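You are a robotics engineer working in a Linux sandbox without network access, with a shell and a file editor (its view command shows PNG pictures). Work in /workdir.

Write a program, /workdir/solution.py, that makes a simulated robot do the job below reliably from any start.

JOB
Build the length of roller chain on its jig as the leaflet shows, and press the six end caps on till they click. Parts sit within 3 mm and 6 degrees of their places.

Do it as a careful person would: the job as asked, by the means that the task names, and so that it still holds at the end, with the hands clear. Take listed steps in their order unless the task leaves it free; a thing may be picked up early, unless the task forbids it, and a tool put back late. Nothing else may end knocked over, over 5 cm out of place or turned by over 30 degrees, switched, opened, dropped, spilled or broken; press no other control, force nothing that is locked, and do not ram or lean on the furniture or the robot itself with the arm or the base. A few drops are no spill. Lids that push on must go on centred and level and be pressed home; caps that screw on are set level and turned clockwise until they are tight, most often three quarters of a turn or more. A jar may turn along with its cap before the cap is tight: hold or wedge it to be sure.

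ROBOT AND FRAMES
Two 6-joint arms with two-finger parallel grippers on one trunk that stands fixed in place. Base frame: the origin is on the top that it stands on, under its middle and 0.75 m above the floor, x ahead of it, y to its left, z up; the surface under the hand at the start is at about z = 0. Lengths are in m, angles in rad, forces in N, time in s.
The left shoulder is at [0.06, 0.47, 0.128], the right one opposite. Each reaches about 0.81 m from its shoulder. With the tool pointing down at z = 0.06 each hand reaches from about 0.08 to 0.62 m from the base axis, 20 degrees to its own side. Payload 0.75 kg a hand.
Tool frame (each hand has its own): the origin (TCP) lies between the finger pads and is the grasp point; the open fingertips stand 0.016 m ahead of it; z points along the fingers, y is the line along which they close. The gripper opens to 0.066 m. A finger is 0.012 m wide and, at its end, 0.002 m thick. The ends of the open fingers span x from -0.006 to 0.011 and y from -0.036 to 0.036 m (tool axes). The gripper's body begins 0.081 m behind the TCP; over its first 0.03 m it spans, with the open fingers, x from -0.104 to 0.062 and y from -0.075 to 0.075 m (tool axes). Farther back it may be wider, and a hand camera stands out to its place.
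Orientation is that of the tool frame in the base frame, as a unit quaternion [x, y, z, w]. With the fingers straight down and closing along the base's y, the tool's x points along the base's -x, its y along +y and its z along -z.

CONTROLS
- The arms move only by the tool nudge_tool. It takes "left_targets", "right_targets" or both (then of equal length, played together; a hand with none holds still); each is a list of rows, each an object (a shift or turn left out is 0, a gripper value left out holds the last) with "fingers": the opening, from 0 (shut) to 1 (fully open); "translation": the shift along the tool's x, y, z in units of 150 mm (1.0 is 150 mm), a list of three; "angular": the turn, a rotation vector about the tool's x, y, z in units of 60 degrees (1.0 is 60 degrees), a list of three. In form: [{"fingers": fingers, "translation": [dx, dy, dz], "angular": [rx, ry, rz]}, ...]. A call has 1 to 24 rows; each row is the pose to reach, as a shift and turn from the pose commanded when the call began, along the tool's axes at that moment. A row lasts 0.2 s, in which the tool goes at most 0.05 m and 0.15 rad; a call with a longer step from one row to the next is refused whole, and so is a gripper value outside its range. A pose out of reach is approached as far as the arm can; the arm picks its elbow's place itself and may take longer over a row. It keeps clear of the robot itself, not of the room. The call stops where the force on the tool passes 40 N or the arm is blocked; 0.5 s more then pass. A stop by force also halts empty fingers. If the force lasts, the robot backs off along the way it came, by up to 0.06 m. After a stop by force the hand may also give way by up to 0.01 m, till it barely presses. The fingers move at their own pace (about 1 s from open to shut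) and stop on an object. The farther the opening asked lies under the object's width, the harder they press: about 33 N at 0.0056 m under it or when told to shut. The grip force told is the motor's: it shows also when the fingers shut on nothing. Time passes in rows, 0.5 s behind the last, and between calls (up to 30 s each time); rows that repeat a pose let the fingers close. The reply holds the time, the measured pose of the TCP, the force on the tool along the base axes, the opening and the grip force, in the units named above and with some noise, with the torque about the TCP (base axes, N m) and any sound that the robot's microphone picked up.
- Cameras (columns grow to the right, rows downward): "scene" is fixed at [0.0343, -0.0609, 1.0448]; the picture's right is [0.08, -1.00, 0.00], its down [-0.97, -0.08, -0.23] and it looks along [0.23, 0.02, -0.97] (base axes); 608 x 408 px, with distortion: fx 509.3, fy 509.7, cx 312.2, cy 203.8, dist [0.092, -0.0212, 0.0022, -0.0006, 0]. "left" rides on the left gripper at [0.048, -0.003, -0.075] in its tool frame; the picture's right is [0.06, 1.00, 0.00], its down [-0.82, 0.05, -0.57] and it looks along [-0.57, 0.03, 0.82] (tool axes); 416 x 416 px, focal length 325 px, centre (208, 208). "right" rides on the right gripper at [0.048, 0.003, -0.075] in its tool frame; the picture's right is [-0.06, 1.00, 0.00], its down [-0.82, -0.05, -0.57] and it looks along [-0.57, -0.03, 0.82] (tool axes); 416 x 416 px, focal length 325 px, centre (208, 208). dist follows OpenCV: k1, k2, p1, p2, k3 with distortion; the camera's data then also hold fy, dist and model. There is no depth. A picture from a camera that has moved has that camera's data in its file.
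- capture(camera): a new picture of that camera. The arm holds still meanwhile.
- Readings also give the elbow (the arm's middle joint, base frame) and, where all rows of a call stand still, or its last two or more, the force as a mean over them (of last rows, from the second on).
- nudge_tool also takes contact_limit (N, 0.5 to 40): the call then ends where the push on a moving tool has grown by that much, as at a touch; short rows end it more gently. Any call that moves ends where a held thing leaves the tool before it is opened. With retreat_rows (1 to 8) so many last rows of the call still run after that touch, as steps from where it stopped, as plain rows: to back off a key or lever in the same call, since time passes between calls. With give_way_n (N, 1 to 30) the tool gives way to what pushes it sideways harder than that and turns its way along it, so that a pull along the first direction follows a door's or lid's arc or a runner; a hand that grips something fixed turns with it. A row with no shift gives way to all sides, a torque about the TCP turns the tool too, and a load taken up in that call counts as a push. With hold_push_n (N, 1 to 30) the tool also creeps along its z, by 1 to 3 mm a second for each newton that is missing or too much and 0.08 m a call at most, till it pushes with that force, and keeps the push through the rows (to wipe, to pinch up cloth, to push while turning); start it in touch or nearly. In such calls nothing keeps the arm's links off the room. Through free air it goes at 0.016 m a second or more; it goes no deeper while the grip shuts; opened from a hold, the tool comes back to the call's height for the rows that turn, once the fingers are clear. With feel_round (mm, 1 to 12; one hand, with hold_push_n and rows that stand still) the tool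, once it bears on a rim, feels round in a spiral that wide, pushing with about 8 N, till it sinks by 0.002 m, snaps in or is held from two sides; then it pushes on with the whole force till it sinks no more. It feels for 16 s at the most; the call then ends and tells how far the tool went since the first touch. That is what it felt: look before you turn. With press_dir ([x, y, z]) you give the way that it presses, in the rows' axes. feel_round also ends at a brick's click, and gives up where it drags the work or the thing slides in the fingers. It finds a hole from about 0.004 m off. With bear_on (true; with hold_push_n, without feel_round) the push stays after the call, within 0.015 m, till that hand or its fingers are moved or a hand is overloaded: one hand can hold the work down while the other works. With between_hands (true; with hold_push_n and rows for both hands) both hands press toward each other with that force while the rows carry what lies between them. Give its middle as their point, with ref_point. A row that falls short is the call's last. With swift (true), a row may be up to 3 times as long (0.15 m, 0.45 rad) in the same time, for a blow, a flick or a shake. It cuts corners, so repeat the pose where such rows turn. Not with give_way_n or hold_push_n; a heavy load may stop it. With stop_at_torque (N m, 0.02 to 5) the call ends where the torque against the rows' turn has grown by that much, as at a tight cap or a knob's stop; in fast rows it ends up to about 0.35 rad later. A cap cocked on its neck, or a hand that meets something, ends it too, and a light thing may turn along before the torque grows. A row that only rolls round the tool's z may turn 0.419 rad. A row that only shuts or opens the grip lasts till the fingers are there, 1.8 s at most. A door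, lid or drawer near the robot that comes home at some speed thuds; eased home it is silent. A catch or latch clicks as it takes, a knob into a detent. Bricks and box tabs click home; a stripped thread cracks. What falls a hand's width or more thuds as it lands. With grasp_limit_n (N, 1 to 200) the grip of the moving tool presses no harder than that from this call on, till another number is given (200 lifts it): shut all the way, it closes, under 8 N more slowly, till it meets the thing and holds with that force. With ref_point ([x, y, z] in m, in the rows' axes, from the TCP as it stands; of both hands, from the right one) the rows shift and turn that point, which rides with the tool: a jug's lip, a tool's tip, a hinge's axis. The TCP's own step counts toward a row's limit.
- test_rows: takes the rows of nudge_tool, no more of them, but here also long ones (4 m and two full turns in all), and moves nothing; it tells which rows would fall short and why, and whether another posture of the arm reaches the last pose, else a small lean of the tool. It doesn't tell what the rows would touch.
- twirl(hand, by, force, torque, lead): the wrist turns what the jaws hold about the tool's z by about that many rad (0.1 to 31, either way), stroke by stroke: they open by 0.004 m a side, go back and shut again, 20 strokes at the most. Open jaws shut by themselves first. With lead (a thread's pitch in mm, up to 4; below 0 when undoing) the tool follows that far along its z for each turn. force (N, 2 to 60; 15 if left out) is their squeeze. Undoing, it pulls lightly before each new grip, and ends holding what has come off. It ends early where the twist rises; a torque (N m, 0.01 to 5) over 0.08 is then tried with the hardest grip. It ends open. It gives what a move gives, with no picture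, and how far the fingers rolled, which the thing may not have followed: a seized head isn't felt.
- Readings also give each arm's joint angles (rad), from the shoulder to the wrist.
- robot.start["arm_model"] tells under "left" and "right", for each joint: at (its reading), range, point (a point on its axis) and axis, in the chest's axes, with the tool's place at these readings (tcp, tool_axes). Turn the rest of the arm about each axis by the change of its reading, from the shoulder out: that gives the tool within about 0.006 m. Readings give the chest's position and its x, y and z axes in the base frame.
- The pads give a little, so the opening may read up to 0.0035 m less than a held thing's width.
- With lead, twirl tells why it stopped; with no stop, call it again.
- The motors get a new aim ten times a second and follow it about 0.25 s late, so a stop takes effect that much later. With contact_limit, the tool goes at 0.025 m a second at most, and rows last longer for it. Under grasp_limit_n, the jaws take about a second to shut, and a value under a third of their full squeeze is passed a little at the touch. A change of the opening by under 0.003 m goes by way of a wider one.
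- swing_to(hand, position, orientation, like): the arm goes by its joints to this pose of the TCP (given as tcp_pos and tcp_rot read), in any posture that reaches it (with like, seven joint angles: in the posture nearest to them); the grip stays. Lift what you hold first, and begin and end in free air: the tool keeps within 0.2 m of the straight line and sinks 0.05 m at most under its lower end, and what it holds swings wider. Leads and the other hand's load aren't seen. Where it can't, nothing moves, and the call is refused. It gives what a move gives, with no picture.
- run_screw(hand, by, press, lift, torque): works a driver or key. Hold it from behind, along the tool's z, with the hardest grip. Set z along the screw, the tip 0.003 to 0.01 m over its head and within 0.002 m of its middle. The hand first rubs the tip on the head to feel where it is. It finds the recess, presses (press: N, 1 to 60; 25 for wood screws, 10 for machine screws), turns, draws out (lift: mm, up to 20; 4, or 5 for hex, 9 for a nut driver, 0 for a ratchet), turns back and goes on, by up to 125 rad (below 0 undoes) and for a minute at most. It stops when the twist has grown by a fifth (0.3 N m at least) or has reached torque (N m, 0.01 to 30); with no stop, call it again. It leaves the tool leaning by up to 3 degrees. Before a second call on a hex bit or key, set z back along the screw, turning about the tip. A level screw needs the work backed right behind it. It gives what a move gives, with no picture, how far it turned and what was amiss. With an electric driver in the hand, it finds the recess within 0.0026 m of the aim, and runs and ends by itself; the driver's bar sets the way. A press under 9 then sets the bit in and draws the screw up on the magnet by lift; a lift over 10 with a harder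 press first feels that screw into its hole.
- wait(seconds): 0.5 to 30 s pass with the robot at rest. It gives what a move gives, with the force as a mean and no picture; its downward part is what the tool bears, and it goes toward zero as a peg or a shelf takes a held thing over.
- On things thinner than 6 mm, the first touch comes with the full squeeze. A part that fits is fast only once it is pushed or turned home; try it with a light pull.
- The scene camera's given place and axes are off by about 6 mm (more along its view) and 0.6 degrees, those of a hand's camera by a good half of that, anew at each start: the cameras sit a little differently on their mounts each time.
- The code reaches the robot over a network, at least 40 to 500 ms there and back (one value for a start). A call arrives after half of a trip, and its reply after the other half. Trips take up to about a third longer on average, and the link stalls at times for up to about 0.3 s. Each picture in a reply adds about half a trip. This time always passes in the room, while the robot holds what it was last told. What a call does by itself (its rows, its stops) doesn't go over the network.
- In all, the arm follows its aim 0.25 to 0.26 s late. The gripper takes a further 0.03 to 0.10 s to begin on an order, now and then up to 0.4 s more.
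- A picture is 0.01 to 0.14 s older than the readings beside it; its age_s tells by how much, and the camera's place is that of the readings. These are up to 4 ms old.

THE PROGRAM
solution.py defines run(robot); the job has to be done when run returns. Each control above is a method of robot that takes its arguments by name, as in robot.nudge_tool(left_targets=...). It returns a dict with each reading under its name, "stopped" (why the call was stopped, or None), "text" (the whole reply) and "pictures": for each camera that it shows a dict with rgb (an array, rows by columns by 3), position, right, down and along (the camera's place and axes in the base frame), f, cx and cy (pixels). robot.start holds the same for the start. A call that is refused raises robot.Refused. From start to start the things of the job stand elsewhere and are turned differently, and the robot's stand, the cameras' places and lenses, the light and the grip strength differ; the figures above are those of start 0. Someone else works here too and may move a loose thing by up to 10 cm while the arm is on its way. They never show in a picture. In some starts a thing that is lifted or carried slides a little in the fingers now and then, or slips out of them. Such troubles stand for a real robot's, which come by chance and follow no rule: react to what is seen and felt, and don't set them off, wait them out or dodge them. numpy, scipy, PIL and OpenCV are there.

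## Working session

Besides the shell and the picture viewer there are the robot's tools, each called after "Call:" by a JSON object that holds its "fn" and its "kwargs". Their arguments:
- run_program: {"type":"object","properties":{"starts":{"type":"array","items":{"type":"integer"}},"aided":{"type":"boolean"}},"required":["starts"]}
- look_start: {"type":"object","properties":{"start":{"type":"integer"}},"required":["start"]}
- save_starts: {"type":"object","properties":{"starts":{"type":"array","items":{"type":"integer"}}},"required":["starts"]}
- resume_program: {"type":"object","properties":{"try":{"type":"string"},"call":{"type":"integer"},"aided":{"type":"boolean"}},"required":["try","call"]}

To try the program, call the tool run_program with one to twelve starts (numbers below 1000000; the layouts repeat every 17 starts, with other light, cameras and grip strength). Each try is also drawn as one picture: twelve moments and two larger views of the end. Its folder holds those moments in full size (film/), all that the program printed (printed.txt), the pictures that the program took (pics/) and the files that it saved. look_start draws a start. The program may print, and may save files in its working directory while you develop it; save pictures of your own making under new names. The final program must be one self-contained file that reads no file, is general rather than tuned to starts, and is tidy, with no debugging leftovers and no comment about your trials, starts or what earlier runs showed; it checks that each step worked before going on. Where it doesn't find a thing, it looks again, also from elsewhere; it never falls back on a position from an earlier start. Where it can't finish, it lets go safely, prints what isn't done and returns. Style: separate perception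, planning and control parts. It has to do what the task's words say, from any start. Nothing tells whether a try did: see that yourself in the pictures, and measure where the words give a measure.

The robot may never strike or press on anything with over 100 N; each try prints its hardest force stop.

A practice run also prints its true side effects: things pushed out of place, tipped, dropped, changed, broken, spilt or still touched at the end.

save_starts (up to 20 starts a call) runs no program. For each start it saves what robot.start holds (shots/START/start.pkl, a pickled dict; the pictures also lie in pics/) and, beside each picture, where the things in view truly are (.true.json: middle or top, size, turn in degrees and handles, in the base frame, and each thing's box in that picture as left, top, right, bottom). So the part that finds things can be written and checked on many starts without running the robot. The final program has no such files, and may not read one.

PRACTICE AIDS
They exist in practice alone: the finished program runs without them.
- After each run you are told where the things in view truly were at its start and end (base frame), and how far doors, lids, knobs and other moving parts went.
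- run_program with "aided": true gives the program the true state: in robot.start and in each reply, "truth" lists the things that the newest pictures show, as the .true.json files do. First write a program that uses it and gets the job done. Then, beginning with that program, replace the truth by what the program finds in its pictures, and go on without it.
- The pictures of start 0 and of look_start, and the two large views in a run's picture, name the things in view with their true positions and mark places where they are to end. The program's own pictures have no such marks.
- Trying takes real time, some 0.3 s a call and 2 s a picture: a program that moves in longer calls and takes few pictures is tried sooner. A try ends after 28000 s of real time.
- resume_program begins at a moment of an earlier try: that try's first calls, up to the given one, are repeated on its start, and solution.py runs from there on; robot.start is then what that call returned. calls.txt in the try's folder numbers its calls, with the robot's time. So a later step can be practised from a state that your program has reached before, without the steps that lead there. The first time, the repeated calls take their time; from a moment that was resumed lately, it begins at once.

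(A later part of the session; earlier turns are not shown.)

```bash
cd /workdir; cat src/g_find.py
```

```text
# ======================================================================================================
# Perception: finding the trays, the leaflet and the parts
# ======================================================================================================

SIGHT_RANGE = 0.45
SURE, LIKELY, DOUBTFUL = 0.55, 0.44, 0.3        # shares of a thing's edges that the pictures bear out
QUARTER = np.pi / 2
# How a part may lie: its turn, the yaws to try, and how far along its own z the spot that gives it away may be (mm).
USUAL_RESTS = [(PIN_LINK, np.eye(3), range(0, 180, 10), 0), (INNER_LINK, np.eye(3), range(0, 180, 12), 0),
               (OUTER_PLATE, np.eye(3), range(0, 180, 12), 0), (ROLLER, np.eye(3), [0], 0), (END_CAP, np.eye(3), [0], 0),
               (END_CAP, rot_x(np.pi), [0], 0), (END_CAP, rot_x(QUARTER), range(0, 360, 20), 7)]
OTHER_RESTS = [(INNER_LINK, rot_x(QUARTER), range(0, 180, 12), 7)] \
    + [(ROLLER, rot_x(lean * DEG), range(0, 360, 6), along) for lean in (90, 78) for along in (20, 42, 64)] \
    + [(shape, turn, range(0, 360, 15), 0) for shape in (INNER_LINK, OUTER_PLATE)
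       for turn in (rot_y(20 * DEG), rot_x(22 * DEG))] \
    + [(PIN_LINK, rot_x(lean * DEG), range(0, 360, 5), along) for lean in (100, 92, 83, 73) for along in (10, 32)]


def find_tray(views, shape, low, high):
    """The tray within these bounds, or None."""
    chart = Chart(low, high, 2 * MM)
    tray = Thing(shape, chart.best_outline(chart.outlines(views, 16 * MM, 2 * MM), shape, ACROSS + steps(44, 2) * DEG)[1])
    fit(views, [Guess(tray, ON_TABLE)], (6, 4, 2))
    return tray if support(views, tray)[0] > DOUBTFUL else None


def find_leaflet(views):
    poses = [pose([0.5, 0, 6 * MM], rot_z(ACROSS + yaw) @ rot_x(-30 * DEG)) for yaw in steps(27, 3) * DEG]
    leaflet = search(views, LEAFLET, poses, grid(steps(0.12, 0.006), steps(0.25, 0.01), [0]), 3)[0][1]
    fit(views, [Guess(leaflet, ON_TABLE, pose(leaflet.pose[:3, 3]))], (10, 6, 4, 2))
    return leaflet if support(views, leaflet)[0] > LIKELY else None


def floor_height(points, fixtures):
    """The height of the table, or of the fixture, under each point."""
    height = np.zeros(len(points))
    for thing in fixtures:
        own = carry(inverse(thing.pose), points)
        for x, y, a, b, _, top in thing.shape.boxes:
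            height = np.maximum(height, top * ((np.abs(own[:, 0] - x) < a) & (np.abs(own[:, 1] - y) < b)))
    return height


def resting(shape, turn, along=0.0):
    """The shape's pose when it rests so turned on z = 0, with that point of its own z axis over the origin."""
    return pose(-turn[:, 2] * [1, 1, 0] * along - (np.vstack(shape.solids) @ turn[2]).min() * UP, turn)


def odd_spots(views, low, high, fixtures, others):
    """Places just above the table or a fixture where the views agree that something lies, the clearest first."""
    def raised(places):
        return np.column_stack([places[:, :2], np.minimum(floor_height(places, fixtures) + 7 * MM, 25 * MM)])

    chart = Chart(low, high, 2.5 * MM)
    points = raised(chart.places.reshape(-1, 3))
    votes = np.array([np.where(norm(points - view.eye) < SIGHT_RANGE,
                               view.pick(view.oddness(fixtures, others), view.project(points)), np.inf) for view in views])
    count = np.isfinite(votes).sum(0)
    agreed = np.where(count > 1, np.take_along_axis(np.sort(votes, 0), count[None] // 4, 0)[0], 0)
    odd = cv2.GaussianBlur(agreed.reshape(chart.places.shape[:2]), (0, 0), 2).ravel()
    points, odd, spots = points[odd > 0.2], odd[odd > 0.2], []
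    while odd.any():
        peak = spot = points[odd.argmax()]
        for _ in range(3):
            spot = points[(norm(points - spot) < 0.022) & (odd > 0.6 * odd.max())].mean(0)
        spots.append(raised(spot[None])[0])
        odd[np.minimum(norm(points - peak), norm(points - spot)) < 0.018] = 0
    return spots


def views_of(views, point, scenery, most=6):
    """The nearest of the views that show the point."""
    showing = [view for view in views if norm(view.eye - point) < SIGHT_RANGE and view.shows(point[None], scenery)[0]]
    return sorted(showing, key=lambda view: norm(view.eye - point))[:most]


def around(things, point, but=None, within=0.15):
    return [thing for thing in things if thing is not but and thing.distance(point[None])[0] < within]


def suits(shape, colour):
    """Caps are orange, rollers blue, and the rest is steel."""
    red, green, blue = colour + 5
    if shape is END_CAP:
        return red > 1.33 * green
    return blue > 1.25 * red if shape is ROLLER else red < 1.2 * green and blue < 1.7 * red


def refit(views, part, scenery, tilt=0.01):
    """Fits a part that is known within a few millimetres, and notes how well the views bear it out."""
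    scenery, about = around(scenery, part.middle, part), pose(part.middle)
    yaws = steps(0 if part.shape.round and abs(part.pose[2, 2]) > 0.9 else 6, 3) * DEG
    poses = [about @ pose(turn=rot_z(yaw)) @ inverse(about) @ part.pose for yaw in yaws]
    part = search(views, part.shape, poses, grid(steps(3 * MM, MM), steps(3 * MM, MM), [0]), 0.8, scenery)[0][1]
    fit(views, [Guess(part, [2 * MM, 2 * MM, 0.7 * MM + 0.02 * tilt, tilt, tilt, 0.1])],
        (2.5, 1.5, 1.5) if tilt < 0.05 else (4, 3, 2.5, 2, 1.5), scenery)
    part.share, amount = support(views, part, scenery)
    part.evidence = (part.share - DOUBTFUL) * amount
    return part


def sunk(part, things):
    """Whether the part reaches into the table or into one of the things."""
    return gaps(carry(part.pose, part.shape.balls[:, :3]), np.zeros(1), things).min() < -2.5 * MM \
        or any(thing.shape is part.shape and norm(thing.middle - part.middle) < 8 * MM for thing in things)


def identify(views, spot, rests, fixtures, scenery, tilt):
    """The part that best explains what the views show at this spot, or None."""
    colours = [view.colours(view.project(spot[None]))[0] for view in views]
    floors = np.unique(floor_height(spot + grid(steps(8 * MM, 8 * MM), steps(8 * MM, 8 * MM), [0]), fixtures))
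    shifts, scenery = grid(steps(12 * MM, 2 * MM), steps(12 * MM, 2 * MM), [0]), around(scenery, spot)
    trials = []
    for (shape, turn, yaws, along), floor in itertools.product(rests, floors):
        if np.mean([suits(shape, colour) for colour in colours]) > 0.3:
            rest = resting(shape, turn, along * MM)
            poses = [pose([*spot[:2], floor], rot_z(yaw * DEG)) @ rest for yaw in yaws]
            trials.append(search(views[:4], shape, poses, shifts, 1.6, scenery)[0])
    trials = sorted(trials, key=lambda trial: -trial[0])[:4]
    parts = [refit(views, part, scenery, tilt) for score, part in trials if score > 0.2]
    return max((part for part in parts if part.evidence > 35 and not sunk(part, scenery)),
               key=lambda part: part.evidence, default=None)


def in_hand(view, held, pinch):
    """The held part as the view shows it, in the tool's frame; it may have slid or turned between the fingers."""
    expected, axes = view.tool @ held.pose, view.tool[:3, :3]
    about = view.tool @ pose(pinch, frame_along([0, 1, 0], held.pose[:3, 2]))
    poses = [about @ pose(turn=rot_y(turn)) @ inverse(about) @ expected for turn in steps(24, 2) * DEG]
    slides = grid(steps(12 * MM, 1.2 * MM), [0], steps(12 * MM, 1.2 * MM)) @ axes.T
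    trials = [Thing(held.shape, expected)] + [part for _, part in search([view], held.shape, poses, slides, 2.5)[:3]]
    for part in trials:
        fit([view], [Guess(part, [1.5 * MM, 0.5 * MM, 1.5 * MM, 0.015, 0.03, 0.06], about)], (7, 5, 3, 2, 1.5))
        part.share = support([view], part)[0]
    best = max(trials, key=lambda part: part.share + 0.07 * (part is trials[0]))
    best.pose = inverse(view.tool) @ best.pose
    return best


# ======================================================================================================
# Perception: what is known of the table
# ======================================================================================================

PIN_TOP = 156.5 * MM
# The leaflet's steps: the part, its places along the jig (in half pitches), its height when seated, and the height
# at which it first meets the jig or the pins.
STEPS = [(PIN_LINK, (-4, 0, 4), 11.3 * MM, JIG.high[2]), (INNER_LINK, (-2, 2), 22.2 * MM, PIN_TOP),
         (OUTER_PLATE, (-4, 0, 4), 36.1 * MM, PIN_TOP), (ROLLER, (-5, -3, -1, 1, 3, 5), 38.5 * MM, PIN_TOP),
         (END_CAP, (-5, -3, -1, 1, 3, 5), 147.9 * MM, PIN_TOP)]
BODY = [Thing(POLE, pose())] + [Thing(post_shape('arm base', (106, 8), (70, 130)), pose([0.06, y, 0])) for y in (0.47, -0.47)]
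TABLE_HALF_WIDTH = 0.66


class Slot(Thing):
    """A part's place in the chain."""

    def __init__(self, shape, T, entry, number):
        super().__init__(shape, T)
        self.name = '%s %d' % (shape.name, number)
        self.depth = entry - T[2, 3]
        self.filled = self.home = False


class Scene:
    """The jig with its slots, the trays, the leaflet and the loose parts."""

    def __init__(self, jig):
        self.jig, self.trays, self.leaflet, self.loose = jig, [], None, []
        self.slots = [Slot(shape, jig.pose @ pose([place * PIN_X * MM, 0, seat]), entry, i + 1)
                      for shape, places, seat, entry in STEPS for i, place in enumerate(places)]
        self.low = np.array([-0.03, jig.pose[1, 3] - TABLE_HALF_WIDTH + 0.03])
        self.high = np.array([0.7, jig.pose[1, 3] + TABLE_HALF_WIDTH - 0.03])

    @property
    def fixtures(self):
        return [self.jig] + self.trays

    @property
    def others(self):
        return BODY + [self.leaflet] * (self.leaflet is not None) + self.loose + [slot for slot in self.slots if slot.filled]

    @property
    def things(self):
        return self.fixtures + self.others

    def lacks(self, shape):
        return sum(slot.shape is shape and not slot.filled for slot in self.slots) \
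            > sum(part.shape is shape for part in self.loose)

    @property
    def complete(self):
        return not any(self.lacks(step[0]) for step in STEPS)

    @property
    def due(self):
        """The empty slots of the leaflet's first unfinished step."""
        empty = [slot for slot in self.slots if not slot.filled]
        return [slot for slot in empty if slot.shape is empty[0].shape]

    def find_fixtures(self, views):
        middle = self.jig.pose[1, 3]
        trays = [find_tray(views, PLATE_TRAY, (0, middle - 0.05), (0.6, self.high[1] + 0.05)),
                 find_tray(views, ROLLER_TRAY, (0, self.low[1] - 0.05), (0.6, middle + 0.05))]
        self.trays = [tray for tray in trays if tray is not None]
        self.leaflet = find_leaflet(views) or self.leaflet

    def spots(self, views):
        return odd_spots(views, self.low, self.high, self.fixtures, self.others)

    def explain(self, views, spot, rests, tilt):
        rests = [rest for rest in rests if self.lacks(rest[0])]
        showing = views_of(views, spot, self.things)
        if not rests or len(showing) < 2 or any(part.distance(spot[None])[0] < 8 * MM for part in self.loose):
            return None
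        return identify(showing, spot, rests, self.fixtures, self.things, tilt)

    def blind_spots(self, views):
        """Places within the arms' reach that hardly any view shows."""
        points = grid(np.arange(0, 0.58, 0.03), np.arange(self.low[1], self.high[1], 0.03), [0.025])
        points = points[(np.hypot(points[:, 0] - 0.06, np.abs(points[:, 1]) - 0.47) < 0.6)
                        & (gaps(points, np.zeros(1), self.others) > 0.02)]
        counts = sum(view.shows(points, self.others) & (norm(points - view.eye) < SIGHT_RANGE) for view in views)
        points, spots = points[counts < 3], []
        while len(points):
            spots.append(points[(norm(points[:, None] - points) < 0.07).sum(1).argmax()])
            points = points[norm(points - spots[-1]) > 0.07]
        return spots

    def find_parts(self, views):
        """Adds the parts that lie as usual and show clearly."""
        for most in (45, 10):
            for spot in [] if self.complete else self.spots(views)[:most]:
                part = self.explain(views, spot, USUAL_RESTS, 0.01)
                if part is not None and part.share > SURE:
                    self.loose.append(part)

    def find_odd_parts(self, views):
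        """Adds, while some are lacking, the likeliest parts in any posture."""
        spots = [] if self.complete else self.spots(views)[:8]
        parts = [self.explain(views, spot, USUAL_RESTS + OTHER_RESTS, 0.12) for spot in spots]
        for part in sorted(filter(None, parts), key=lambda part: -part.evidence):
            if part.share > LIKELY and self.lacks(part.shape) and not sunk(part, self.loose):
                self.loose.append(part)

    def follow(self, views, part):
        """Fits a loose part anew. Returns whether it is still there."""
        things = [thing for thing in self.things if thing is not part]
        level, tilted = (refit(views, part, things, tilt) for tilt in (0.01, 0.12))
        best = tilted if tilted.share > level.share + 0.06 else level
        part.share = best.share
        if best.share > LIKELY - 0.04:
            part.pose = best.pose
        return best.share > LIKELY - 0.04

    def forget_moved_parts(self, views):
        for part in list(self.loose):
            showing = views_of(views, part.middle, [thing for thing in self.things if thing is not part])
            if not (showing and self.follow(showing, part) and part.share > SURE):
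                self.loose.remove(part)

    def strays(self, views):
        """The trays and parts that the views should show well but don't."""
        strays = []
        for thing in self.trays + self.loose:
            near = [view for view in views if norm(view.eye - thing.middle) < SIGHT_RANGE - 0.07]
            share, amount = support(near, thing, around(self.things, thing.middle, thing))
            if amount > 80 and share < DOUBTFUL and refit(near, thing, self.things).share < DOUBTFUL + 0.05:
                strays.append(thing)
        return strays

    def seat_score(self, views, slot):
        """How well the views show a part on the slot's seat; zero if they show it better farther up."""
        scenery, shifts = around(self.things, slot.middle, slot), grid(steps(MM, MM), steps(MM, MM), [0])
        heights = np.arange(-1, slot.depth / MM + 4, 1.5) * MM
        scores = np.array([search(views, slot.shape, [shifted(slot.pose, height * UP)], shifts, 0.8, scenery)[0][0]
                           for height in heights])
        seated = scores[heights < 3 * MM].max()
        note('seat', slot.name, round(seated, 2), round(scores.max(), 2), heights[scores.argmax()] * 1000)
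        return seated * (scores.max() < seated + 0.08)
```

```bash
cd /workdir; cat src/h_planning.py src/hh_moves.py
```

```text
# ======================================================================================================
# Planning: room for the arms, routes and places to look from
# ======================================================================================================

# Balls that cover a finger and the hand's body, with a margin that grows away from the fingertips (mm, tool axes).
FINGER_BALLS = np.array([(x, y, z, radius) for z, far, near, y, radius in (
    (15.6, -1.2, 6.7, 1.0, 1.0), (12.5, -1.8, 6.8, 1.8, 2.2), (8, -2.6, 6.8, 2.9, 3.6), (2, -3.6, 6.9, 4.4, 5.2),
    (-6, -5, 7, 6.3, 7.2), (-16, -7, 7.2, 9, 9.5), (-28, -9.5, 8.5, 12.5, 12), (-44, -12, 11, 15.5, 15.5),
    (-63, -9, 9, 16, 19)) for x in (far, near)]) * MM
BODY_BALLS = np.array([(x, y, -90, 26) for x in (-9, 9) for y in (-62, -37, -12, 12, 37, 62)]
                      + [(x, y, z, 31) for x, z in ((-72, -127), (-89, -114)) for y in (-7, 7)]
                      + [(0, 0, -125, 41), (0, 0, -165, 45), (0, 0, -200, 50), (51, 0, -80, 19), (34, 0, -82, 15),
                         (-46, 0, -132, 24)]) * MM
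FOREARM_RADIUS, UPPER_ARM_RADIUS = 0.05, 0.052
BASE_GUARD = post_shape('arm base', (114, 82))        # the robot keeps its hands out of this
CLEAR_HEIGHT = 0.18         # nothing on the table but the leaflet reaches so high
SIGHT_ANGLE = 28 * DEG      # between the fingers and the middle of what they leave free of the picture


def hand_balls(opening, load=None):
    """Balls in the tool's frame; a load is a Thing whose pose is given in that frame."""
    finger = FINGER_BALLS + [0, opening / 2, 0, 0]
    held = [] if load is None else [np.column_stack([carry(load.pose, load.shape.balls[:, :3]), load.shape.balls[:, 3]])]
    return np.vstack([finger, finger * [1, -1, 1, 1], BODY_BALLS] + held)


def room(kin, path, balls, things):
    """For each posture of the path, the least room that hand and forearm have to the things and to the robot."""
    chains = [kin.chain(q) for q in path]
    elbows, wrists = (np.array([chain[1][i] for chain in chains]) for i in (2, 3))
    forearm = wrists[:, None] + np.linspace(0.2, 1, 5)[:, None] * (elbows - wrists)[:, None]
    true = np.array([carry(kin.tool(q), balls[:, :3]) for q in path])
    read = np.array([carry(chain[0], balls[:, :3]) for chain in chains])
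    guards = [Thing(POLE, pose(0.1 * UP)), Thing(BASE_GUARD, pose([*kin.shoulder[:2], 0.1]))]       # lifted off the table
    own = 2 * len(FINGER_BALLS) + len(BODY_BALLS)
    upper = np.array([rot_z(kin.sign * q[0]) @ rot_y(q[1]) @ UP for q in path])[:, None]
    along = np.clip(((read - kin.shoulder) * upper).sum(2), 0, UPPER_ARM[2])[..., None]
    return np.min([gaps(true, balls[:, 3], things).min(1), gaps(read[:, :own] + 0.1 * UP, balls[:own, 3], guards).min(1),
                   gaps(forearm, FOREARM_RADIUS, list(things) + BODY[:1]).min(1),
                   (norm(read - kin.shoulder - along * upper) - balls[:, 3]).min(1) - UPPER_ARM_RADIUS], 0)


def strain(kin, q):
    """What a posture costs: near full stretch, a joint's end or a straight wrist the arm is less exact."""
    stretch = norm(kin.chain(q)[1][3] - kin.shoulder)
    spare = np.minimum(q - JOINT_LOW, JOINT_HIGH - q)
    return (max(stretch - 0.54, 0) / 0.035) ** 2 + (np.maximum(1 - spare / 0.12, 0) ** 2).sum() \
        + (max(0.6 - q[4], 0) / 0.3) ** 2


def within_reach(kin, T):
    """The joint angles for this pose; where it is out of reach, those for a pose nearer to the shoulder."""
    wrist = T[:3, 3] - HAND_LENGTH * T[:3, 2] - kin.shoulder
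    out = np.hypot(wrist[0], wrist[1])
    most = np.sqrt(max((WRIST_REACH - 0.008) ** 2 - wrist[2] ** 2, 0.01))
    return np.clip(kin.solve(shifted(T, wrist * [1, 1, 0] * min(most / out - 1, 0)), False), JOINT_LOW, JOINT_HIGH)


def rise(kin, q, balls, height):
    """The postures from q up to where the hand and its load are wholly above this height."""
    T = kin.tool(q)
    lack = height - (carry(T, balls[:, :3])[:, 2] - balls[:, 3]).min()
    return [q] + [within_reach(kin, shifted(T, h * UP)) for h in np.linspace(0, lack, max(int(lack / 0.02) + 2, 1))[1:]
                  if lack > 0]


def in_rows(kin, postures, step=0.03, turn=0.1):
    """A path through the postures, cut into rows that are no longer than this."""
    postures = np.array(postures)
    lengths = [0.0]
    for a, b in zip(postures, postures[1:]):
        twists = np.array([kin.jacobian(q) @ (b - a) for q in (a, (a + b) / 2, b)])
        lengths.append(lengths[-1] + max(norm(twists[:, :3]).max() / step, norm(twists[:, 3:]).max() / turn,
                                         np.abs(b - a).max() / turn / 1.5, 1e-6))
    marks = np.linspace(0, lengths[-1], int(np.ceil(lengths[-1])) + 1)[1:]
    return np.column_stack([np.interp(marks, lengths, joint) for joint in postures.T])


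def route(kin, start, goal, balls, things):
    """Rows that go up, over everything and down to the goal, or None. Close postures are joined directly."""
    def clear(postures, margin, floor):
        path = in_rows(kin, postures, 0.012, 0.06)
        lowest = min((carry(kin.tool(q), balls[:, :3])[:, 2] - balls[:, 3]).min() for q in path)
        ends = room(kin, [postures[0], postures[-1]], balls, things).min()
        return lowest > floor and room(kin, path, balls, things).min() > min(margin, ends - 0.002)

    if norm(kin.tool(start)[:3, 3] - kin.tool(goal)[:3, 3]) < 0.06 and clear([start, goal], 0.012, 0):
        return in_rows(kin, [start, goal])
    up, down = rise(kin, start, balls, CLEAR_HEIGHT + 0.01), rise(kin, goal, balls, CLEAR_HEIGHT + 0.01)[::-1]
    for attempt in range(150):
        stray = min(attempt, 30) / 30 * (CHANCE.normal(size=6) * [0.3, 0.25, 0.3, 0.4, 0.4, 0.6] - [0, 0.3, 0, 0, 0, 0])
        over = [up[-1], np.clip((up[-1] + down[0]) / 2 + stray, JOINT_LOW, JOINT_HIGH), down[0]]
        if clear(over, 0.015, CLEAR_HEIGHT - 0.012):
            return in_rows(kin, up + over + down)
    return None


def viewpoint(kin, q_now, target, height, things, earlier, tilts=(8, 22, 36), roll_worth=0.0, across=(0, 0, 0)):
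    """A posture with the hand at this height, from which the camera sees the target from another side than in
    the earlier views and as much across the given direction as it can, or None."""
    options = []
    for azimuth, tilt in grid(np.arange(-180, 180, 22.5), tilts) * DEG:
        turn = hand_turn(azimuth, tilt - SIGHT_ANGLE)
        sight = turn @ [-np.sin(SIGHT_ANGLE), 0, np.cos(SIGHT_ANGLE)]
        to_eye = turn @ kin.mount()[:3, 3]
        eye = target + sight * (height + to_eye[2] - target[2]) / sight[2]
        q = kin.solve(pose(eye - to_eye, turn))
        if q is not None:
            news = min([angle_between(sight, target - view.eye) + roll_worth * angle_between(turn[:, 1], view.tool[:3, 1])
                        for view in earlier] + [0.7 + roll_worth])
            hidden = any(thing.hides(target[None], eye, 0.004)[0] for thing in things
                         if thing.distance(target[None])[0] > 0.012)
            options.append((0.05 * np.abs(q - q_now).max() + 0.1 * strain(kin, q) + 2 * (sight @ across) ** 2 + hidden - news
                            + 0.04 * CHANCE.random(), tuple(q)))
    balls = hand_balls(FULL_OPENING)
    return next((np.array(q) for _, q in sorted(options) if room(kin, [np.array(q)], balls, things)[0] > 0.012), None)


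# ======================================================================================================
# Planning: grasps, and the moves that take a part to its slot
# ======================================================================================================

EYE_IN_TOOL = np.array([48, 0, -75]) * MM


class Grasp:
    """A way to hold a part: the pads close on a point in it, which lies so deep along the fingers (mm)."""

    def __init__(self, point, azimuth, lean, depth, width, cost):
        self.pinch = np.array([0.175 * depth, 0, depth]) * MM
        self.pose = pose(np.array(point) * MM, hand_turn(azimuth * DEG, lean * DEG)) @ pose(-self.pinch)
        self.width, self.at_tips = width * MM, depth > 15.5
        x, _, z = inverse(self.pose)[:3, 3] - EYE_IN_TOOL
        self.cost = cost + min(max(7 - np.arctan2(-x, z) / DEG, 0) / 4, 1.5) ** 2       # the feet should be in sight


def grasps(height, azimuth, width, leans, best_lean, depths, cost, offsets=(0,)):
    return [Grasp((x, 0, height), azimuth, lean, depth, width, cost + min(((lean - best_lean) / 35) ** 2, 2) + 0.4 * i)
            for lean in leans for i, depth in enumerate(depths) for x in offsets]


def turns(count, flips):
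    return [pose(turn=rot_z(2 * np.pi * i / count)) @ flip for i in range(count) for flip in flips]


def flip_of(shape):
    return pose(2 * shape.middle, rot_x(np.pi))


ENDS, SIDES_ON = 90, 0      # the azimuths at which the fingers close along a link and across it
GRASPS = {
    PIN_LINK: grasps(60, ENDS, 37.1, range(-35, 76, 10), 33, (4, 12, 14.5), 0)
    + grasps(45, ENDS, 37.1, range(35, 76, 10), 40, (4, 12, 14.5), 0.2)
    + grasps(80, ENDS, 37.1, range(-35, 76, 10), 25, (4, 12, 14.5), 0.6)
    + grasps(105, ENDS, 37.1, range(-35, 76, 10), 20, (4, 12, 15), 1.5)
    + grasps(45, ENDS, 37.1, (-120, -105, -90, -75, -60, -50, 85, 100, 115), 0, (13,), -1),
    INNER_LINK: grasps(7, ENDS, 47.4, range(-45, 66, 10), 25, (11.5, 13.5), 0)
    + grasps(7, SIDES_ON, 15.7, range(-30, 46, 15), 0, (11.5, 13.5), 0.5)
    + grasps(7, SIDES_ON, 15.7, range(-30, 46, 15), 0, (13,), 1.5, (-16, 16)),
    OUTER_PLATE: grasps(1.1, SIDES_ON, 15.7, range(-30, 46, 10), 0, (12,), 0)
    + grasps(1.1, SIDES_ON, 15.7, (0,), 0, (15.6,), 1.5) + grasps(1.1, ENDS, 47.4, (0,), 0, (15.6,), 2.5),
    ROLLER: grasps(96, SIDES_ON, 20.5, range(-45, 76, 10), 5, (4, 9.5), 0),
    END_CAP: grasps(8.5, SIDES_ON, 15.8, range(-40, 66, 10), 5, (12, 13.5), 0)
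    + grasps(6.5, SIDES_ON, 15.8, [*range(-150, -115, 5), *range(125, 151, 5)], 0, (13.5,), 0)}
# How the shut fingertips may be set on a part to press it down.
PRESSES = {shape: grasps(top + 3.5, ENDS, 0, range(35, 76, 10), 45, (16.6,), 0)
           for shape, top in ((PIN_LINK, 11.1), (INNER_LINK, 14), (OUTER_PLATE, 2.2))}
PRESSES[END_CAP] = grasps(14.7, SIDES_ON, 0, (0, 10), 0, (16.6,), 0) + grasps(17, SIDES_ON, 0, (20, 35), 0, (16.6,), 1)
SYMMETRIES = {shape: turns(count, [pose()] + [flip_of(shape)] * flips) for shape, count, flips in (
    (PIN_LINK, 2, False), (INNER_LINK, 2, True), (OUTER_PLATE, 2, True), (ROLLER, 16, True), (END_CAP, 16, False))}
# How a part may be set down on the way: its turn and the yaws to try.
WAYSIDE_RESTS = {PIN_LINK: [(np.eye(3), range(0, 180, 30)), (rot_x(92.2 * DEG), range(0, 360, 30))],
                 OUTER_PLATE: [(np.eye(3), range(0, 180, 30))],
                 INNER_LINK: [(np.eye(3), range(0, 180, 30)), (rot_x(QUARTER), range(0, 180, 45))],
                 ROLLER: [(np.eye(3), [0])], END_CAP: [(np.eye(3), [0]), (rot_x(103 * DEG), range(0, 360, 45))]}
PICK_SPARES, RELEASE_SPARE = (18 * MM, 8 * MM), 7 * MM      # how much wider than the part the fingers stand
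HOVER = 22 * MM
EXTRA_MOVE = 3.0


class Hold:
    """A hand at a site: the part's pose there, the fingers' opening, and how far above that pose the hand stops."""

    def __init__(self, cost, T=None, opening=0.0, short=0.0):
        self.cost, self.pose, self.opening, self.short = cost, T, opening, short


class Site:
    """A place where a part is taken up or set down. It goes straight up or down there by the lift."""

    def __init__(self, shape, T, things, shunned=(), slot=None):
        self.shape, self.pose, self.slot, self.shunned = shape, T, slot, shunned
        self.things = things
        self.lift = HOVER + (0.01 if slot is None else slot.depth)
        self.most_fall = 0.0 if slot is None else max(slot.depth - 0.035, 0)
        self.spares = PICK_SPARES if slot is None else (RELEASE_SPARE,)
        self.known_reaches, self.known_holds = {}, {}

    def reaches(self, kin, grasp):
        """The like poses of the part that the arm reaches with this grasp, as (cost, pose), the cheapest first."""
        if (kin, grasp) not in self.known_reaches:
            found = []
            for T in self.pose @ np.array(SYMMETRIES[self.shape]):
                tool = T @ grasp.pose
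                if tool[2, 2] < -0.25 and abs(tool[2, 1]) < 0.38:
                    high = kin.solve(shifted(tool, self.lift * UP))
                    low = None if high is None else kin.solve(tool)
                    if low is not None and np.abs(high - low).max() < 1:
                        failures = sum(side == kin.side and norm(to_twist(inverse(failed) @ tool) * SHUN_SCALE) < 1
                                       for side, failed in self.shunned)
                        found.append((max(strain(kin, high), strain(kin, low)) + 10 * tool[2, 1] ** 2 + 2.5 * failures, T))
            self.known_reaches[kin, grasp] = sorted(found, key=lambda entry: entry[0])
        return self.known_reaches[kin, grasp]

    def least_cost(self, kin, grasp):
        return min([cost for cost, _ in self.reaches(kin, grasp)[:1]] + [np.inf])

    def hold(self, kin, grasp):
        """The best hold with this grasp that has room."""
        if (kin, grasp) not in self.known_holds:
            best = Hold(np.inf)
            for (cost, T), (i, spare) in itertools.product(self.reaches(kin, grasp), enumerate(self.spares)):
                if cost + 0.7 * i < best.cost:
                    hold = self.try_hold(kin, T, grasp.pose, min(grasp.width + spare, FULL_OPENING))
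                    hold.cost += cost + 0.7 * i
                    best = min(best, hold, key=lambda option: option.cost)
            self.known_holds[kin, grasp] = best
        return self.known_holds[kin, grasp]

    def try_hold(self, kin, T, grasp_pose, opening, grace=0.0):
        """What it costs in room and in fall to come down to the part at this pose, or to leave from it."""
        heights = np.linspace(0, self.lift, int(self.lift / 0.008) + 2)
        path = [kin.solve(shifted(T @ grasp_pose, height * UP)) for height in heights]
        if any(q is None for q in path):
            return Hold(np.inf)
        bare, laden = hand_balls(opening), hand_balls(opening, Thing(self.shape, inverse(grasp_pose)))
        things = around(self.things, carry(T, self.shape.middle), None, 0.35) + [Thing(self.shape, T)]
        tight = room(kin, path, bare, things) < -0.5 * MM - grace
        lowest = np.flatnonzero(tight).max() + 2 if tight.any() else 0
        if lowest >= len(path) or heights[lowest] > self.most_fall + 5 * grace * bool(self.most_fall):
            return Hold(np.inf)
        upper = rise(kin, path[-1], laden, CLEAR_HEIGHT + 0.01)
        if min(room(kin, upper, laden, things[:-1]).min(), room(kin, upper, bare, things).min()) < -grace:
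            return Hold(np.inf)
        wide = bare + np.outer(np.clip((0.01 - bare[:, 2]) * 0.12, 0, 0.009), [0, 0, 0, 1])
        squeeze = max(-room(kin, path[lowest::2] + upper, wide, things).min(), 0)
        return Hold((squeeze / 0.006) ** 2 + 2 * heights[lowest] / (self.most_fall + MM), T, opening, heights[lowest])


SHUN_SCALE = np.array([1 / 0.025] * 3 + [1 / 0.3] * 3)


class Move:
    """One hand takes a part from one site to another."""

    def __init__(self, cost, kin=None, grasp=None, start=None, end=None):
        self.cost, self.kin, self.grasp, self.start, self.end = cost, kin, grasp, start, end
        self.part = self.slot = None


def best_move(kins, start, end, limit=np.inf):
    options = [(grasp.cost + start.least_cost(kin, grasp), kin, grasp) for kin in kins for grasp in GRASPS[start.shape]]
    options = [(cost + end.least_cost(kin, grasp), kin, grasp) for cost, kin, grasp in options if cost < limit]
    best = Move(np.inf)
    for bound, kin, grasp in sorted(options, key=lambda option: option[0]):
        if bound >= min(best.cost, limit):
            break
        cost = grasp.cost + start.hold(kin, grasp).cost
        if cost < min(best.cost, limit) and cost + end.hold(kin, grasp).cost < best.cost:
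            best = Move(cost + end.hold(kin, grasp).cost, kin, grasp, start, end)
    return best


def waysides(shape, rests, things, near, shunned=()):
    """Sites on the bare table where a part can wait for another grasp: between the arms, or near a given point."""
    points = grid(np.arange(0.12, 0.45, 0.02), np.arange(-0.4, 0.41, 0.02), [0.02])
    free = np.min([thing.distance(points * [1, 1, 0] + height * UP) for thing in things for height in (0.005, 0.1)], 0)
    spots = []
    for y in (0, 0, near[1] / 4, -near[1] / 8, near[1] / 2):
        merit = np.minimum(free, 0.075) - 0.25 * np.abs(points[:, 1] - y) - 0.08 * np.abs(points[:, 0] - 0.22) \
            - (free < 0.04) - sum(norm(points - spot) < 0.055 for spot in spots + [near])
        spots.append(points[merit.argmax()])
    poses = [pose(spot * [1, 1, 0], rot_z(yaw * DEG)) @ resting(shape, turn, shape.middle[2])
             for turn, yaws in rests for spot in spots for yaw in yaws]
    return [Site(shape, T, things, shunned) for T in poses
            if min(thing.distance(carry(T, shape.balls[:, :3])).min() for thing in things) > 0.022]


def plan_set_down(kin, held, width, tool, things):
    """A move that sets down a part which lies thus in the fingers: squarely if it can, else as it hangs."""
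    actual = Grasp((0, 0, 0), 0, 0, 0, width / MM, 0)
    actual.pose = inverse(held.pose)
    best = Move(np.inf)
    for rests in (WAYSIDE_RESTS[held.shape], [(hand_turn(0, 0) @ held.pose[:3, :3], range(0, 360, 45))]):
        for site in waysides(held.shape, rests, things, tool[:3, 3]) if best.kin is None else ():
            site.most_fall = 0.02
            if best.cost > 1 and site.least_cost(kin, actual) < best.cost and site.hold(kin, actual).cost < best.cost:
                best = Move(site.hold(kin, actual).cost, kin, actual, None, site)
    return best


def plan_press(kins, slot, things):
    """A move of the shut fingertips down onto the slot's part."""
    site = Site(slot.shape, slot.pose, [thing for thing in things if thing is not slot], slot=slot)
    return min([Move(np.inf)] + [Move(press.cost + site.hold(kin, press).cost, kin, press, None, site)
                                 for kin in kins for press in PRESSES.get(slot.shape, ())], key=lambda move: move.cost)


def plan_part(kins, part, slot, things, shunned):
    """The first move of the best way from the part to the slot: straight there, or by way of a wayside."""
    things = [thing for thing in things if thing is not part]
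    start, end = Site(part.shape, part.pose, things, shunned), Site(part.shape, slot.pose, things, shunned, slot)
    best = best_move(kins, start, end)
    stops = waysides(part.shape, WAYSIDE_RESTS[part.shape], things, part.middle, shunned) if best.cost > EXTRA_MOVE else ()
    for count, wayside in enumerate(stops):
        if best.cost < EXTRA_MOVE + 1 + 0.25 * count:
            break
        second = best_move(kins, wayside, end, best.cost - EXTRA_MOVE)
        first = best_move(kins, start, wayside, best.cost - EXTRA_MOVE - second.cost) if second.kin else second
        if first.cost + second.cost + EXTRA_MOVE < best.cost:
            best = Move(first.cost + second.cost + EXTRA_MOVE, first.kin, first.grasp, start, wayside)
    best.part, best.slot = part, slot
    return best


def plan_step(kins, scene, slots, things, shunned, latest):
    """The next move towards filling one of these slots, or None. Parts and slots are paired across the table; the
    part that was last set down goes first."""
    slots = sorted(slots, key=lambda slot: slot.middle[1])
    parts = sorted((part for part in scene.loose if part.shape is slots[0].shape), key=lambda part: part.middle[1])
    pairs = list(zip(parts, slots))[::-1]
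    pairs = [pair for pair in [latest] if pair and pair[0] in parts and pair[1] in slots] + pairs
    best = Move(np.inf)
    for part, slot in pairs:
        best = min(best, plan_part(kins, part, slot, things, shunned), key=lambda move: move.cost)
        if best.cost < 3 * EXTRA_MOVE:
            break
    return best if best.kin else None
```

```bash
cd /workdir; cat src/i_control.py src/j_hand.py
```

```text
# ======================================================================================================
# Control: the arms
# ======================================================================================================

DRAG = np.array([0.003, 0.008, 0.0065, 0.002, 0.0015, 0.001])       # how far a sliding joint trails its aim
STICK = np.array([0.0055, 0.014, 0.012, 0.0055, 0.0055, 0.0055])    # how far it may lie from it at rest
ROW_SHIFT, ROW_TURN, MOST_ROWS = 0.15, np.pi / 3, 24


class Arm:
    """Moves one hand to true poses. It keeps count of how far each motor's aim leads its joint (the slack)."""

    def __init__(self, rig, kinematics):
        self.rig, self.kin, self.side = rig, kinematics, kinematics.side
        self.q, self.slack = np.zeros(6), np.zeros(6)
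        self.opening = FULL_OPENING

    def read(self, reply):
        turn = Rotation.from_quat(reply[self.side + '_tcp_rot']).as_matrix()
        self.moved_to(self.kin.refine(np.delete(reply[self.side + '_joint angles'], 2),
                                      np.array(reply[self.side + '_tcp_pos']), turn, 0.001))
        self.opening = reply[self.side + '_opening']

    def moved_to(self, q):
        self.slack, self.q = self.slack - (q - self.q) * self.q.any(), q

    def look(self):
        picture = self.rig.call('capture', camera=self.side)['pictures'][self.side]
        T = camera_pose(picture) @ inverse(self.kin.given_mount)
        self.moved_to(self.kin.refine(self.q, T[:3, 3], T[:3, :3], 0.0001))
        return View(picture, self.kin, self.q, self.opening)

    @property
    def tool(self):
        return self.kin.tool(self.q)

    def send(self, aims, opening=None, touching=False, **options):
        """Plays these joint aims, one a row. Returns whether the call ran to its end."""
        start, before = inverse(self.kin.read_pose(self.q + self.slack)), self.q
        rows = []
        for aim in aims:
            twist = to_twist(start @ self.kin.read_pose(aim))
            rows.append({'translation': (twist[:3] / ROW_SHIFT).tolist(), 'angular': (twist[3:] / ROW_TURN).tolist()})
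            if opening is not None:
                rows[-1]['fingers'] = float(np.clip(opening / FULL_OPENING, 0, 1))
        reply = self.rig.call('nudge_tool', **{self.side + '_targets': rows}, **options)
        if reply['stopped'] or 'out of reach' in reply['text']:
            self.slack = np.zeros(6)
            return False
        self.slack = aims[-1] - self.q
        if not touching:
            way, last = np.sign(self.q - before), aims[-1] - aims[max(len(aims) - 3, 0)]
            slid = (np.abs(self.q - before) > 0.0025) & (way * last >= 0)
            self.slack = np.clip(self.slack + 0.45 * slid * (way * DRAG - self.slack), -1.2 * STICK, 1.2 * STICK)
        return True

    def follow(self, path, opening=None, touching=False, **options):
        """Goes through these joint angles, one a row, leading each joint by its drag."""
        for first in range(0, len(path), MOST_ROWS - 1):
            aims, at, lead = [], self.q, self.slack
            for q in path[first:first + MOST_ROWS - 1]:
                moving = np.abs(q - at) > 0.25 * DRAG + 0.0007
                lead = np.where(moving, np.sign(q - at) * DRAG, lead if aims else 0)
                at = np.where(moving, q, at)
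                aims.append(q + lead)
            if not self.send(aims + aims[-1:], opening, touching, **options):
                return False
        return True

    def line(self, goal, step=0.02, turn=0.1, **options):
        """A straight move, in rows of this length and this turn."""
        start = self.tool
        twist = to_twist(inverse(start) @ goal)
        count = int(np.ceil(max(norm(twist[:3]) / step, norm(twist[3:]) / turn, 1)))
        return self.follow([self.kin.solve(between(start, goal, (i + 1) / count), False) for i in range(count)],
                           **options)

    def miss(self, goal, points, dip=False):
        """How far points that ride with the tool lie from where the goal puts them; with dip, as they will
        lie once the shoulder alone has brought them to the goal's height."""
        q = self.q + (self.dip_to(goal, points) if dip else 0)
        return carry(self.kin.tool(q), points) - carry(goal, points)

    def dip_to(self, goal, points):
        """The shoulder's turn that brings the points to the goal's height."""
        shoulder = np.array([0, 0.01, 0, 0, 0, 0])
        now, turned, wanted = (carry(T, points)[:, 2].mean() for T in (self.tool, self.kin.tool(self.q + shoulder), goal))
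        return shoulder * (wanted - now) / (turned - now)

    def aim(self, goal, points):
        """Brings the points over their places with the wrist alone, whose steps are the finest."""
        urge = np.zeros(3)
        for within in np.linspace(0.35, 1.2, 18) * MM:
            miss = self.miss(goal, points, True)[:, :2]
            if norm(miss).max() < within:
                break
            now = carry(self.tool, points)
            slopes = np.array([(carry(self.kin.tool(self.q + 1e-3 * step), points) - now)[:, :2].ravel() / 1e-3
                               for step in np.eye(6)[3:]]).T
            turn = np.linalg.solve(slopes.T @ slopes + 0.008 ** 2 * np.eye(3), -slopes.T @ miss.ravel())
            moving = np.abs(turn) * np.abs(slopes).max(0) > 0.4 * within
            lead = np.sign(turn) * np.maximum(np.abs(turn) + DRAG[3:], 0.6 * STICK[3:]) + urge * (urge * turn > 0)
            before = self.q
            self.send([self.q + np.r_[0, 0, 0, lead * moving]] * 2)
            stuck = moving & (np.sign(turn) * (self.q - before)[3:] < 0.3 * np.abs(turn))
            urge = np.where(stuck, urge * (urge * turn > 0) + 0.0013 * np.sign(turn), 0.5 * urge)

    def dip(self, goal, points):
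        """Lowers the points to the goal's height with the shoulder alone, so that the aim is kept."""
        turn = self.dip_to(goal, points)
        count = min(int(abs(self.miss(goal, points)[:, 2].mean()) / (1.5 * MM)) + 2, MOST_ROWS - 1)
        lead = np.sign(turn) * DRAG
        return self.send([self.q + lead + turn * min(i + 1, count) / count for i in range(count + 1)], touching=True)

    def relax(self):
        """Takes the motors' aims back to where the joints are, so that the hand no longer presses on anything."""
        self.send([self.q] * 2, touching=True)

    def set_fingers(self, opening):
        self.send([self.q + self.slack] * 2, opening, True)


class Rig:
    """The robot: both arms, kept up to date with every reply."""

    def __init__(self, robot, arm_type=Arm):
        self.robot, self.clicks = robot, 0
        self.arms = [arm_type(self, Kinematics(side)) for side in SIDES]
        for arm in self.arms:
            arm.read(robot.start)
            arm.kin.given_mount = inverse(arm.kin.read_pose(arm.q)) @ camera_pose(robot.start['pictures'][arm.side])

    def call(self, name, **arguments):
        reply = getattr(self.robot, name)(**arguments)
        if 'left_tcp_pos' in reply:
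            for arm in self.arms:
                arm.read(reply)
        self.clicks += 'snap' in str(reply.get('heard'))
        return reply


# ======================================================================================================
# Control: what a hand can do
# ======================================================================================================

PARKED = np.array([0.29, 0.45, 0.3])
LOOK_HEIGHT = 0.205
PAD_GIVE = 1.2 * MM
ENTERED = 4.5 * MM          # a part that has gone down so far is past the pins' tips or the holes' chamfers
# Where to try next, beside the slot, when a part doesn't go on.
ENTRY_SHIFTS = np.vstack([np.zeros((3, 3)), 1.6 * MM * circle(np.array([0, 3, 1, 4, 2, 5]) * 60 * DEG),
                          3 * MM * circle(np.array([0, 4, 2, 6, 1, 5, 3, 7]) * 45 * DEG)])


class Setback(Exception):
    """A step didn't work out."""


def expect(condition, complaint):
    if not condition:
        raise Setback(complaint)


def feet(shape, T):
    """The points of a part that first meet the jig or the pins when it comes down to this pose."""
    return np.array([[x * MM, 0, shape.high[2] * (T[2, 2] < -0.5)] for x in ([0] if shape.round else [PIN_X, -PIN_X])])


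class Hand(Arm):
    """An arm that looks about, takes parts up and puts them down."""

    def __init__(self, rig, kinematics):
        super().__init__(rig, kinematics)
        self.held = self.grasp = None       # the part in the fingers, as a Thing in the tool's frame, and how it is held
        self.parked = False

    def rise(self):
        postures = rise(self.kin, self.q, hand_balls(self.opening, self.held), CLEAR_HEIGHT + 0.01)
        if len(postures) > 2:
            expect(self.follow(in_rows(self.kin, postures, 0.012)), 'stopped on the way up')

    def travel(self, q, things, opening=FULL_OPENING):
        self.parked = False
        self.rise()
        path = route(self.kin, self.q, q, hand_balls(self.opening if self.held else opening, self.held), things)
        expect(path is not None, 'no free way')
        expect(self.follow(path, None if self.held else opening), 'stopped on the way')

    def come_down(self, T, things, opening):
        """Travels to above this pose and goes straight down to it."""
        q = self.kin.solve(T)
        expect(q is not None, 'out of reach')
        postures = rise(self.kin, q, hand_balls(opening, self.held), CLEAR_HEIGHT + 0.01)[::-1]
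        self.travel(postures[0], things, opening)
        expect(self.follow(in_rows(self.kin, postures, 0.015)), 'stopped on the way down')

    def park(self, things):
        if not self.parked:
            self.travel(self.kin.solve(pose(PARKED * [1, -self.kin.sign, 1], hand_turn(0, 0))), things)
            self.parked = True

    def look_at(self, target, things, earlier, height=LOOK_HEIGHT, **options):
        """A list with a view of the target from a new side; empty if there is no place to look from."""
        self.rise()
        earlier = [view for view in earlier if norm(view.eye - target) < SIGHT_RANGE and view.shows(target[None])[0]]
        q = viewpoint(self.kin, self.q, target, height, things, earlier, **options)
        if q is None or route(self.kin, self.q, q, hand_balls(FULL_OPENING), things) is None:
            return []
        self.travel(q, things)
        return [self.look()]

    def look_round(self, target, things, **options):
        views = self.look_at(target, things, [], **options)
        return views + self.look_at(target, things, views, **options)

    def settle(self, goal, points, above=4 * MM, below=0.0):
        """Comes to just above the goal, aims the points at their places and lowers them to it, or beyond."""
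        expect(self.line(shifted(goal, (above + 6 * MM) * UP), 6 * MM) and self.line(shifted(goal, above * UP), 2 * MM),
               'stopped close to the goal')
        self.aim(goal, points)
        expect(self.dip(shifted(goal, -below * UP), points), 'stopped at the goal')

    def take(self, goal, grasp, shape):
        """Closes the open fingers on the part at this pose of the tool. A part that is taken with the very
        fingertips lies flat on something, and they go down till they touch that."""
        pads = grasp.pinch + np.outer([0.5, -0.5], [0, max(grasp.width, 0.03), 0])
        self.settle(goal, pads)
        miss = self.miss(goal, pads).mean(0)
        if abs(miss[2]) > 1.5 * MM or norm(miss) > 2.5 * MM:
            self.aim(goal, pads)
            self.dip(goal, pads)
        if grasp.at_tips:
            self.dip(shifted(goal, -3.5 * MM * UP), pads)
            self.relax()
        wide = self.opening
        self.set_fingers(0)
        note('take', 'miss', self.miss(goal, pads).mean(0) * 1000, 'open', self.opening * 1000)
        if abs(self.opening + PAD_GIVE - grasp.width) > 2.5 * MM:
            self.set_fingers(wide)
            raise Setback('the fingers did not close on the %s' % shape.name)
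        self.held, self.grasp = Thing(shape, inverse(grasp.pose)), grasp

    def still_holds(self):
        return self.held is not None and abs(self.opening + PAD_GIVE - self.grasp.width) < 4 * MM

    def look_at_load(self):
        """Finds how the part lies in the fingers. Returns whether the picture shows it."""
        expect(self.still_holds(), 'the %s has left the fingers' % self.held.shape.name)
        seen = in_hand(self.look(), self.held, self.grasp.pinch)
        note('in hand', round(seen.share, 2), to_twist(pose(-self.grasp.pinch) @ seen.pose @ self.grasp.pose @ pose(self.grasp.pinch)) * [1000, 1000, 1000, 57, 57, 57])
        if seen.share > DOUBTFUL:
            self.held = seen
        return seen.share > DOUBTFUL

    def check_hold(self):
        expect(self.look_at_load(), 'the %s does not show in the fingers' % self.held.shape.name)

    def goal(self, T, height=0.0):
        """The tool's pose that puts the held part so far above this pose."""
        return shifted(T, height * UP) @ inverse(self.held.pose)

    def feet(self, T):
        """The held part's feet, in the tool's frame."""
        return carry(self.held.pose, feet(self.held.shape, T))

    def height_over(self, T):
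        """How far the held part's highest foot is above where this pose has it."""
        return self.miss(self.goal(T), self.feet(T))[:, 2].max()

    def enter(self, T, depth):
        """Starts the held part on the pins, or in the holes, that begin so far above this pose."""
        for shift in ENTRY_SHIFTS:
            entry = shifted(T, shift + depth * UP)
            self.settle(self.goal(entry), self.feet(T), 3 * MM, 7 * MM)
            note('dip', self.miss(self.goal(entry), self.feet(T)) * 1000)
            if self.height_over(entry) > -ENTERED - MM:
                self.dip(self.goal(entry, -12 * MM), self.feet(T))
            self.check_hold()
            note('enter', shift[:2] * 1000, self.miss(self.goal(entry), self.feet(T)) * 1000)
            if self.height_over(entry) < -ENTERED:
                return
            self.line(shifted(self.tool, 14 * MM * UP), 4 * MM)
            self.check_hold()
        raise Setback('the %s does not go on' % self.held.shape.name)

    def slide_down(self, goal):
        """Goes down to this pose of the tool, for as long as what it bears on gives way."""
        start = self.tool[2, 3] - goal[2, 3]
        for level in np.linspace(start, 0, max(int(np.ceil(start / 0.016)), 0) + 1)[1:]:
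            free = self.line(shifted(goal, level * UP), 4 * MM, touching=True)
            if not free or self.tool[2, 3] - goal[2, 3] > level + 8 * MM:
                break
        note('slid', start * 1000, self.miss(goal, np.zeros((1, 3)))[0] * 1000)

    def press(self, goal, most):
        """Presses beyond the goal, harder each time, till a click is heard. Returns whether it was."""
        for beyond in np.arange(2 * MM, most, 3 * MM):
            if self.rig.clicks or not self.line(shifted(goal, -beyond * UP), 2 * MM, touching=True):
                break
        note('press', beyond * 1000, self.miss(goal, np.zeros((1, 3)))[0] * 1000)
        return self.rig.clicks > 0

    def release(self, opening):
        self.relax()
        self.set_fingers(opening)
        self.held = None
        self.rise()
```

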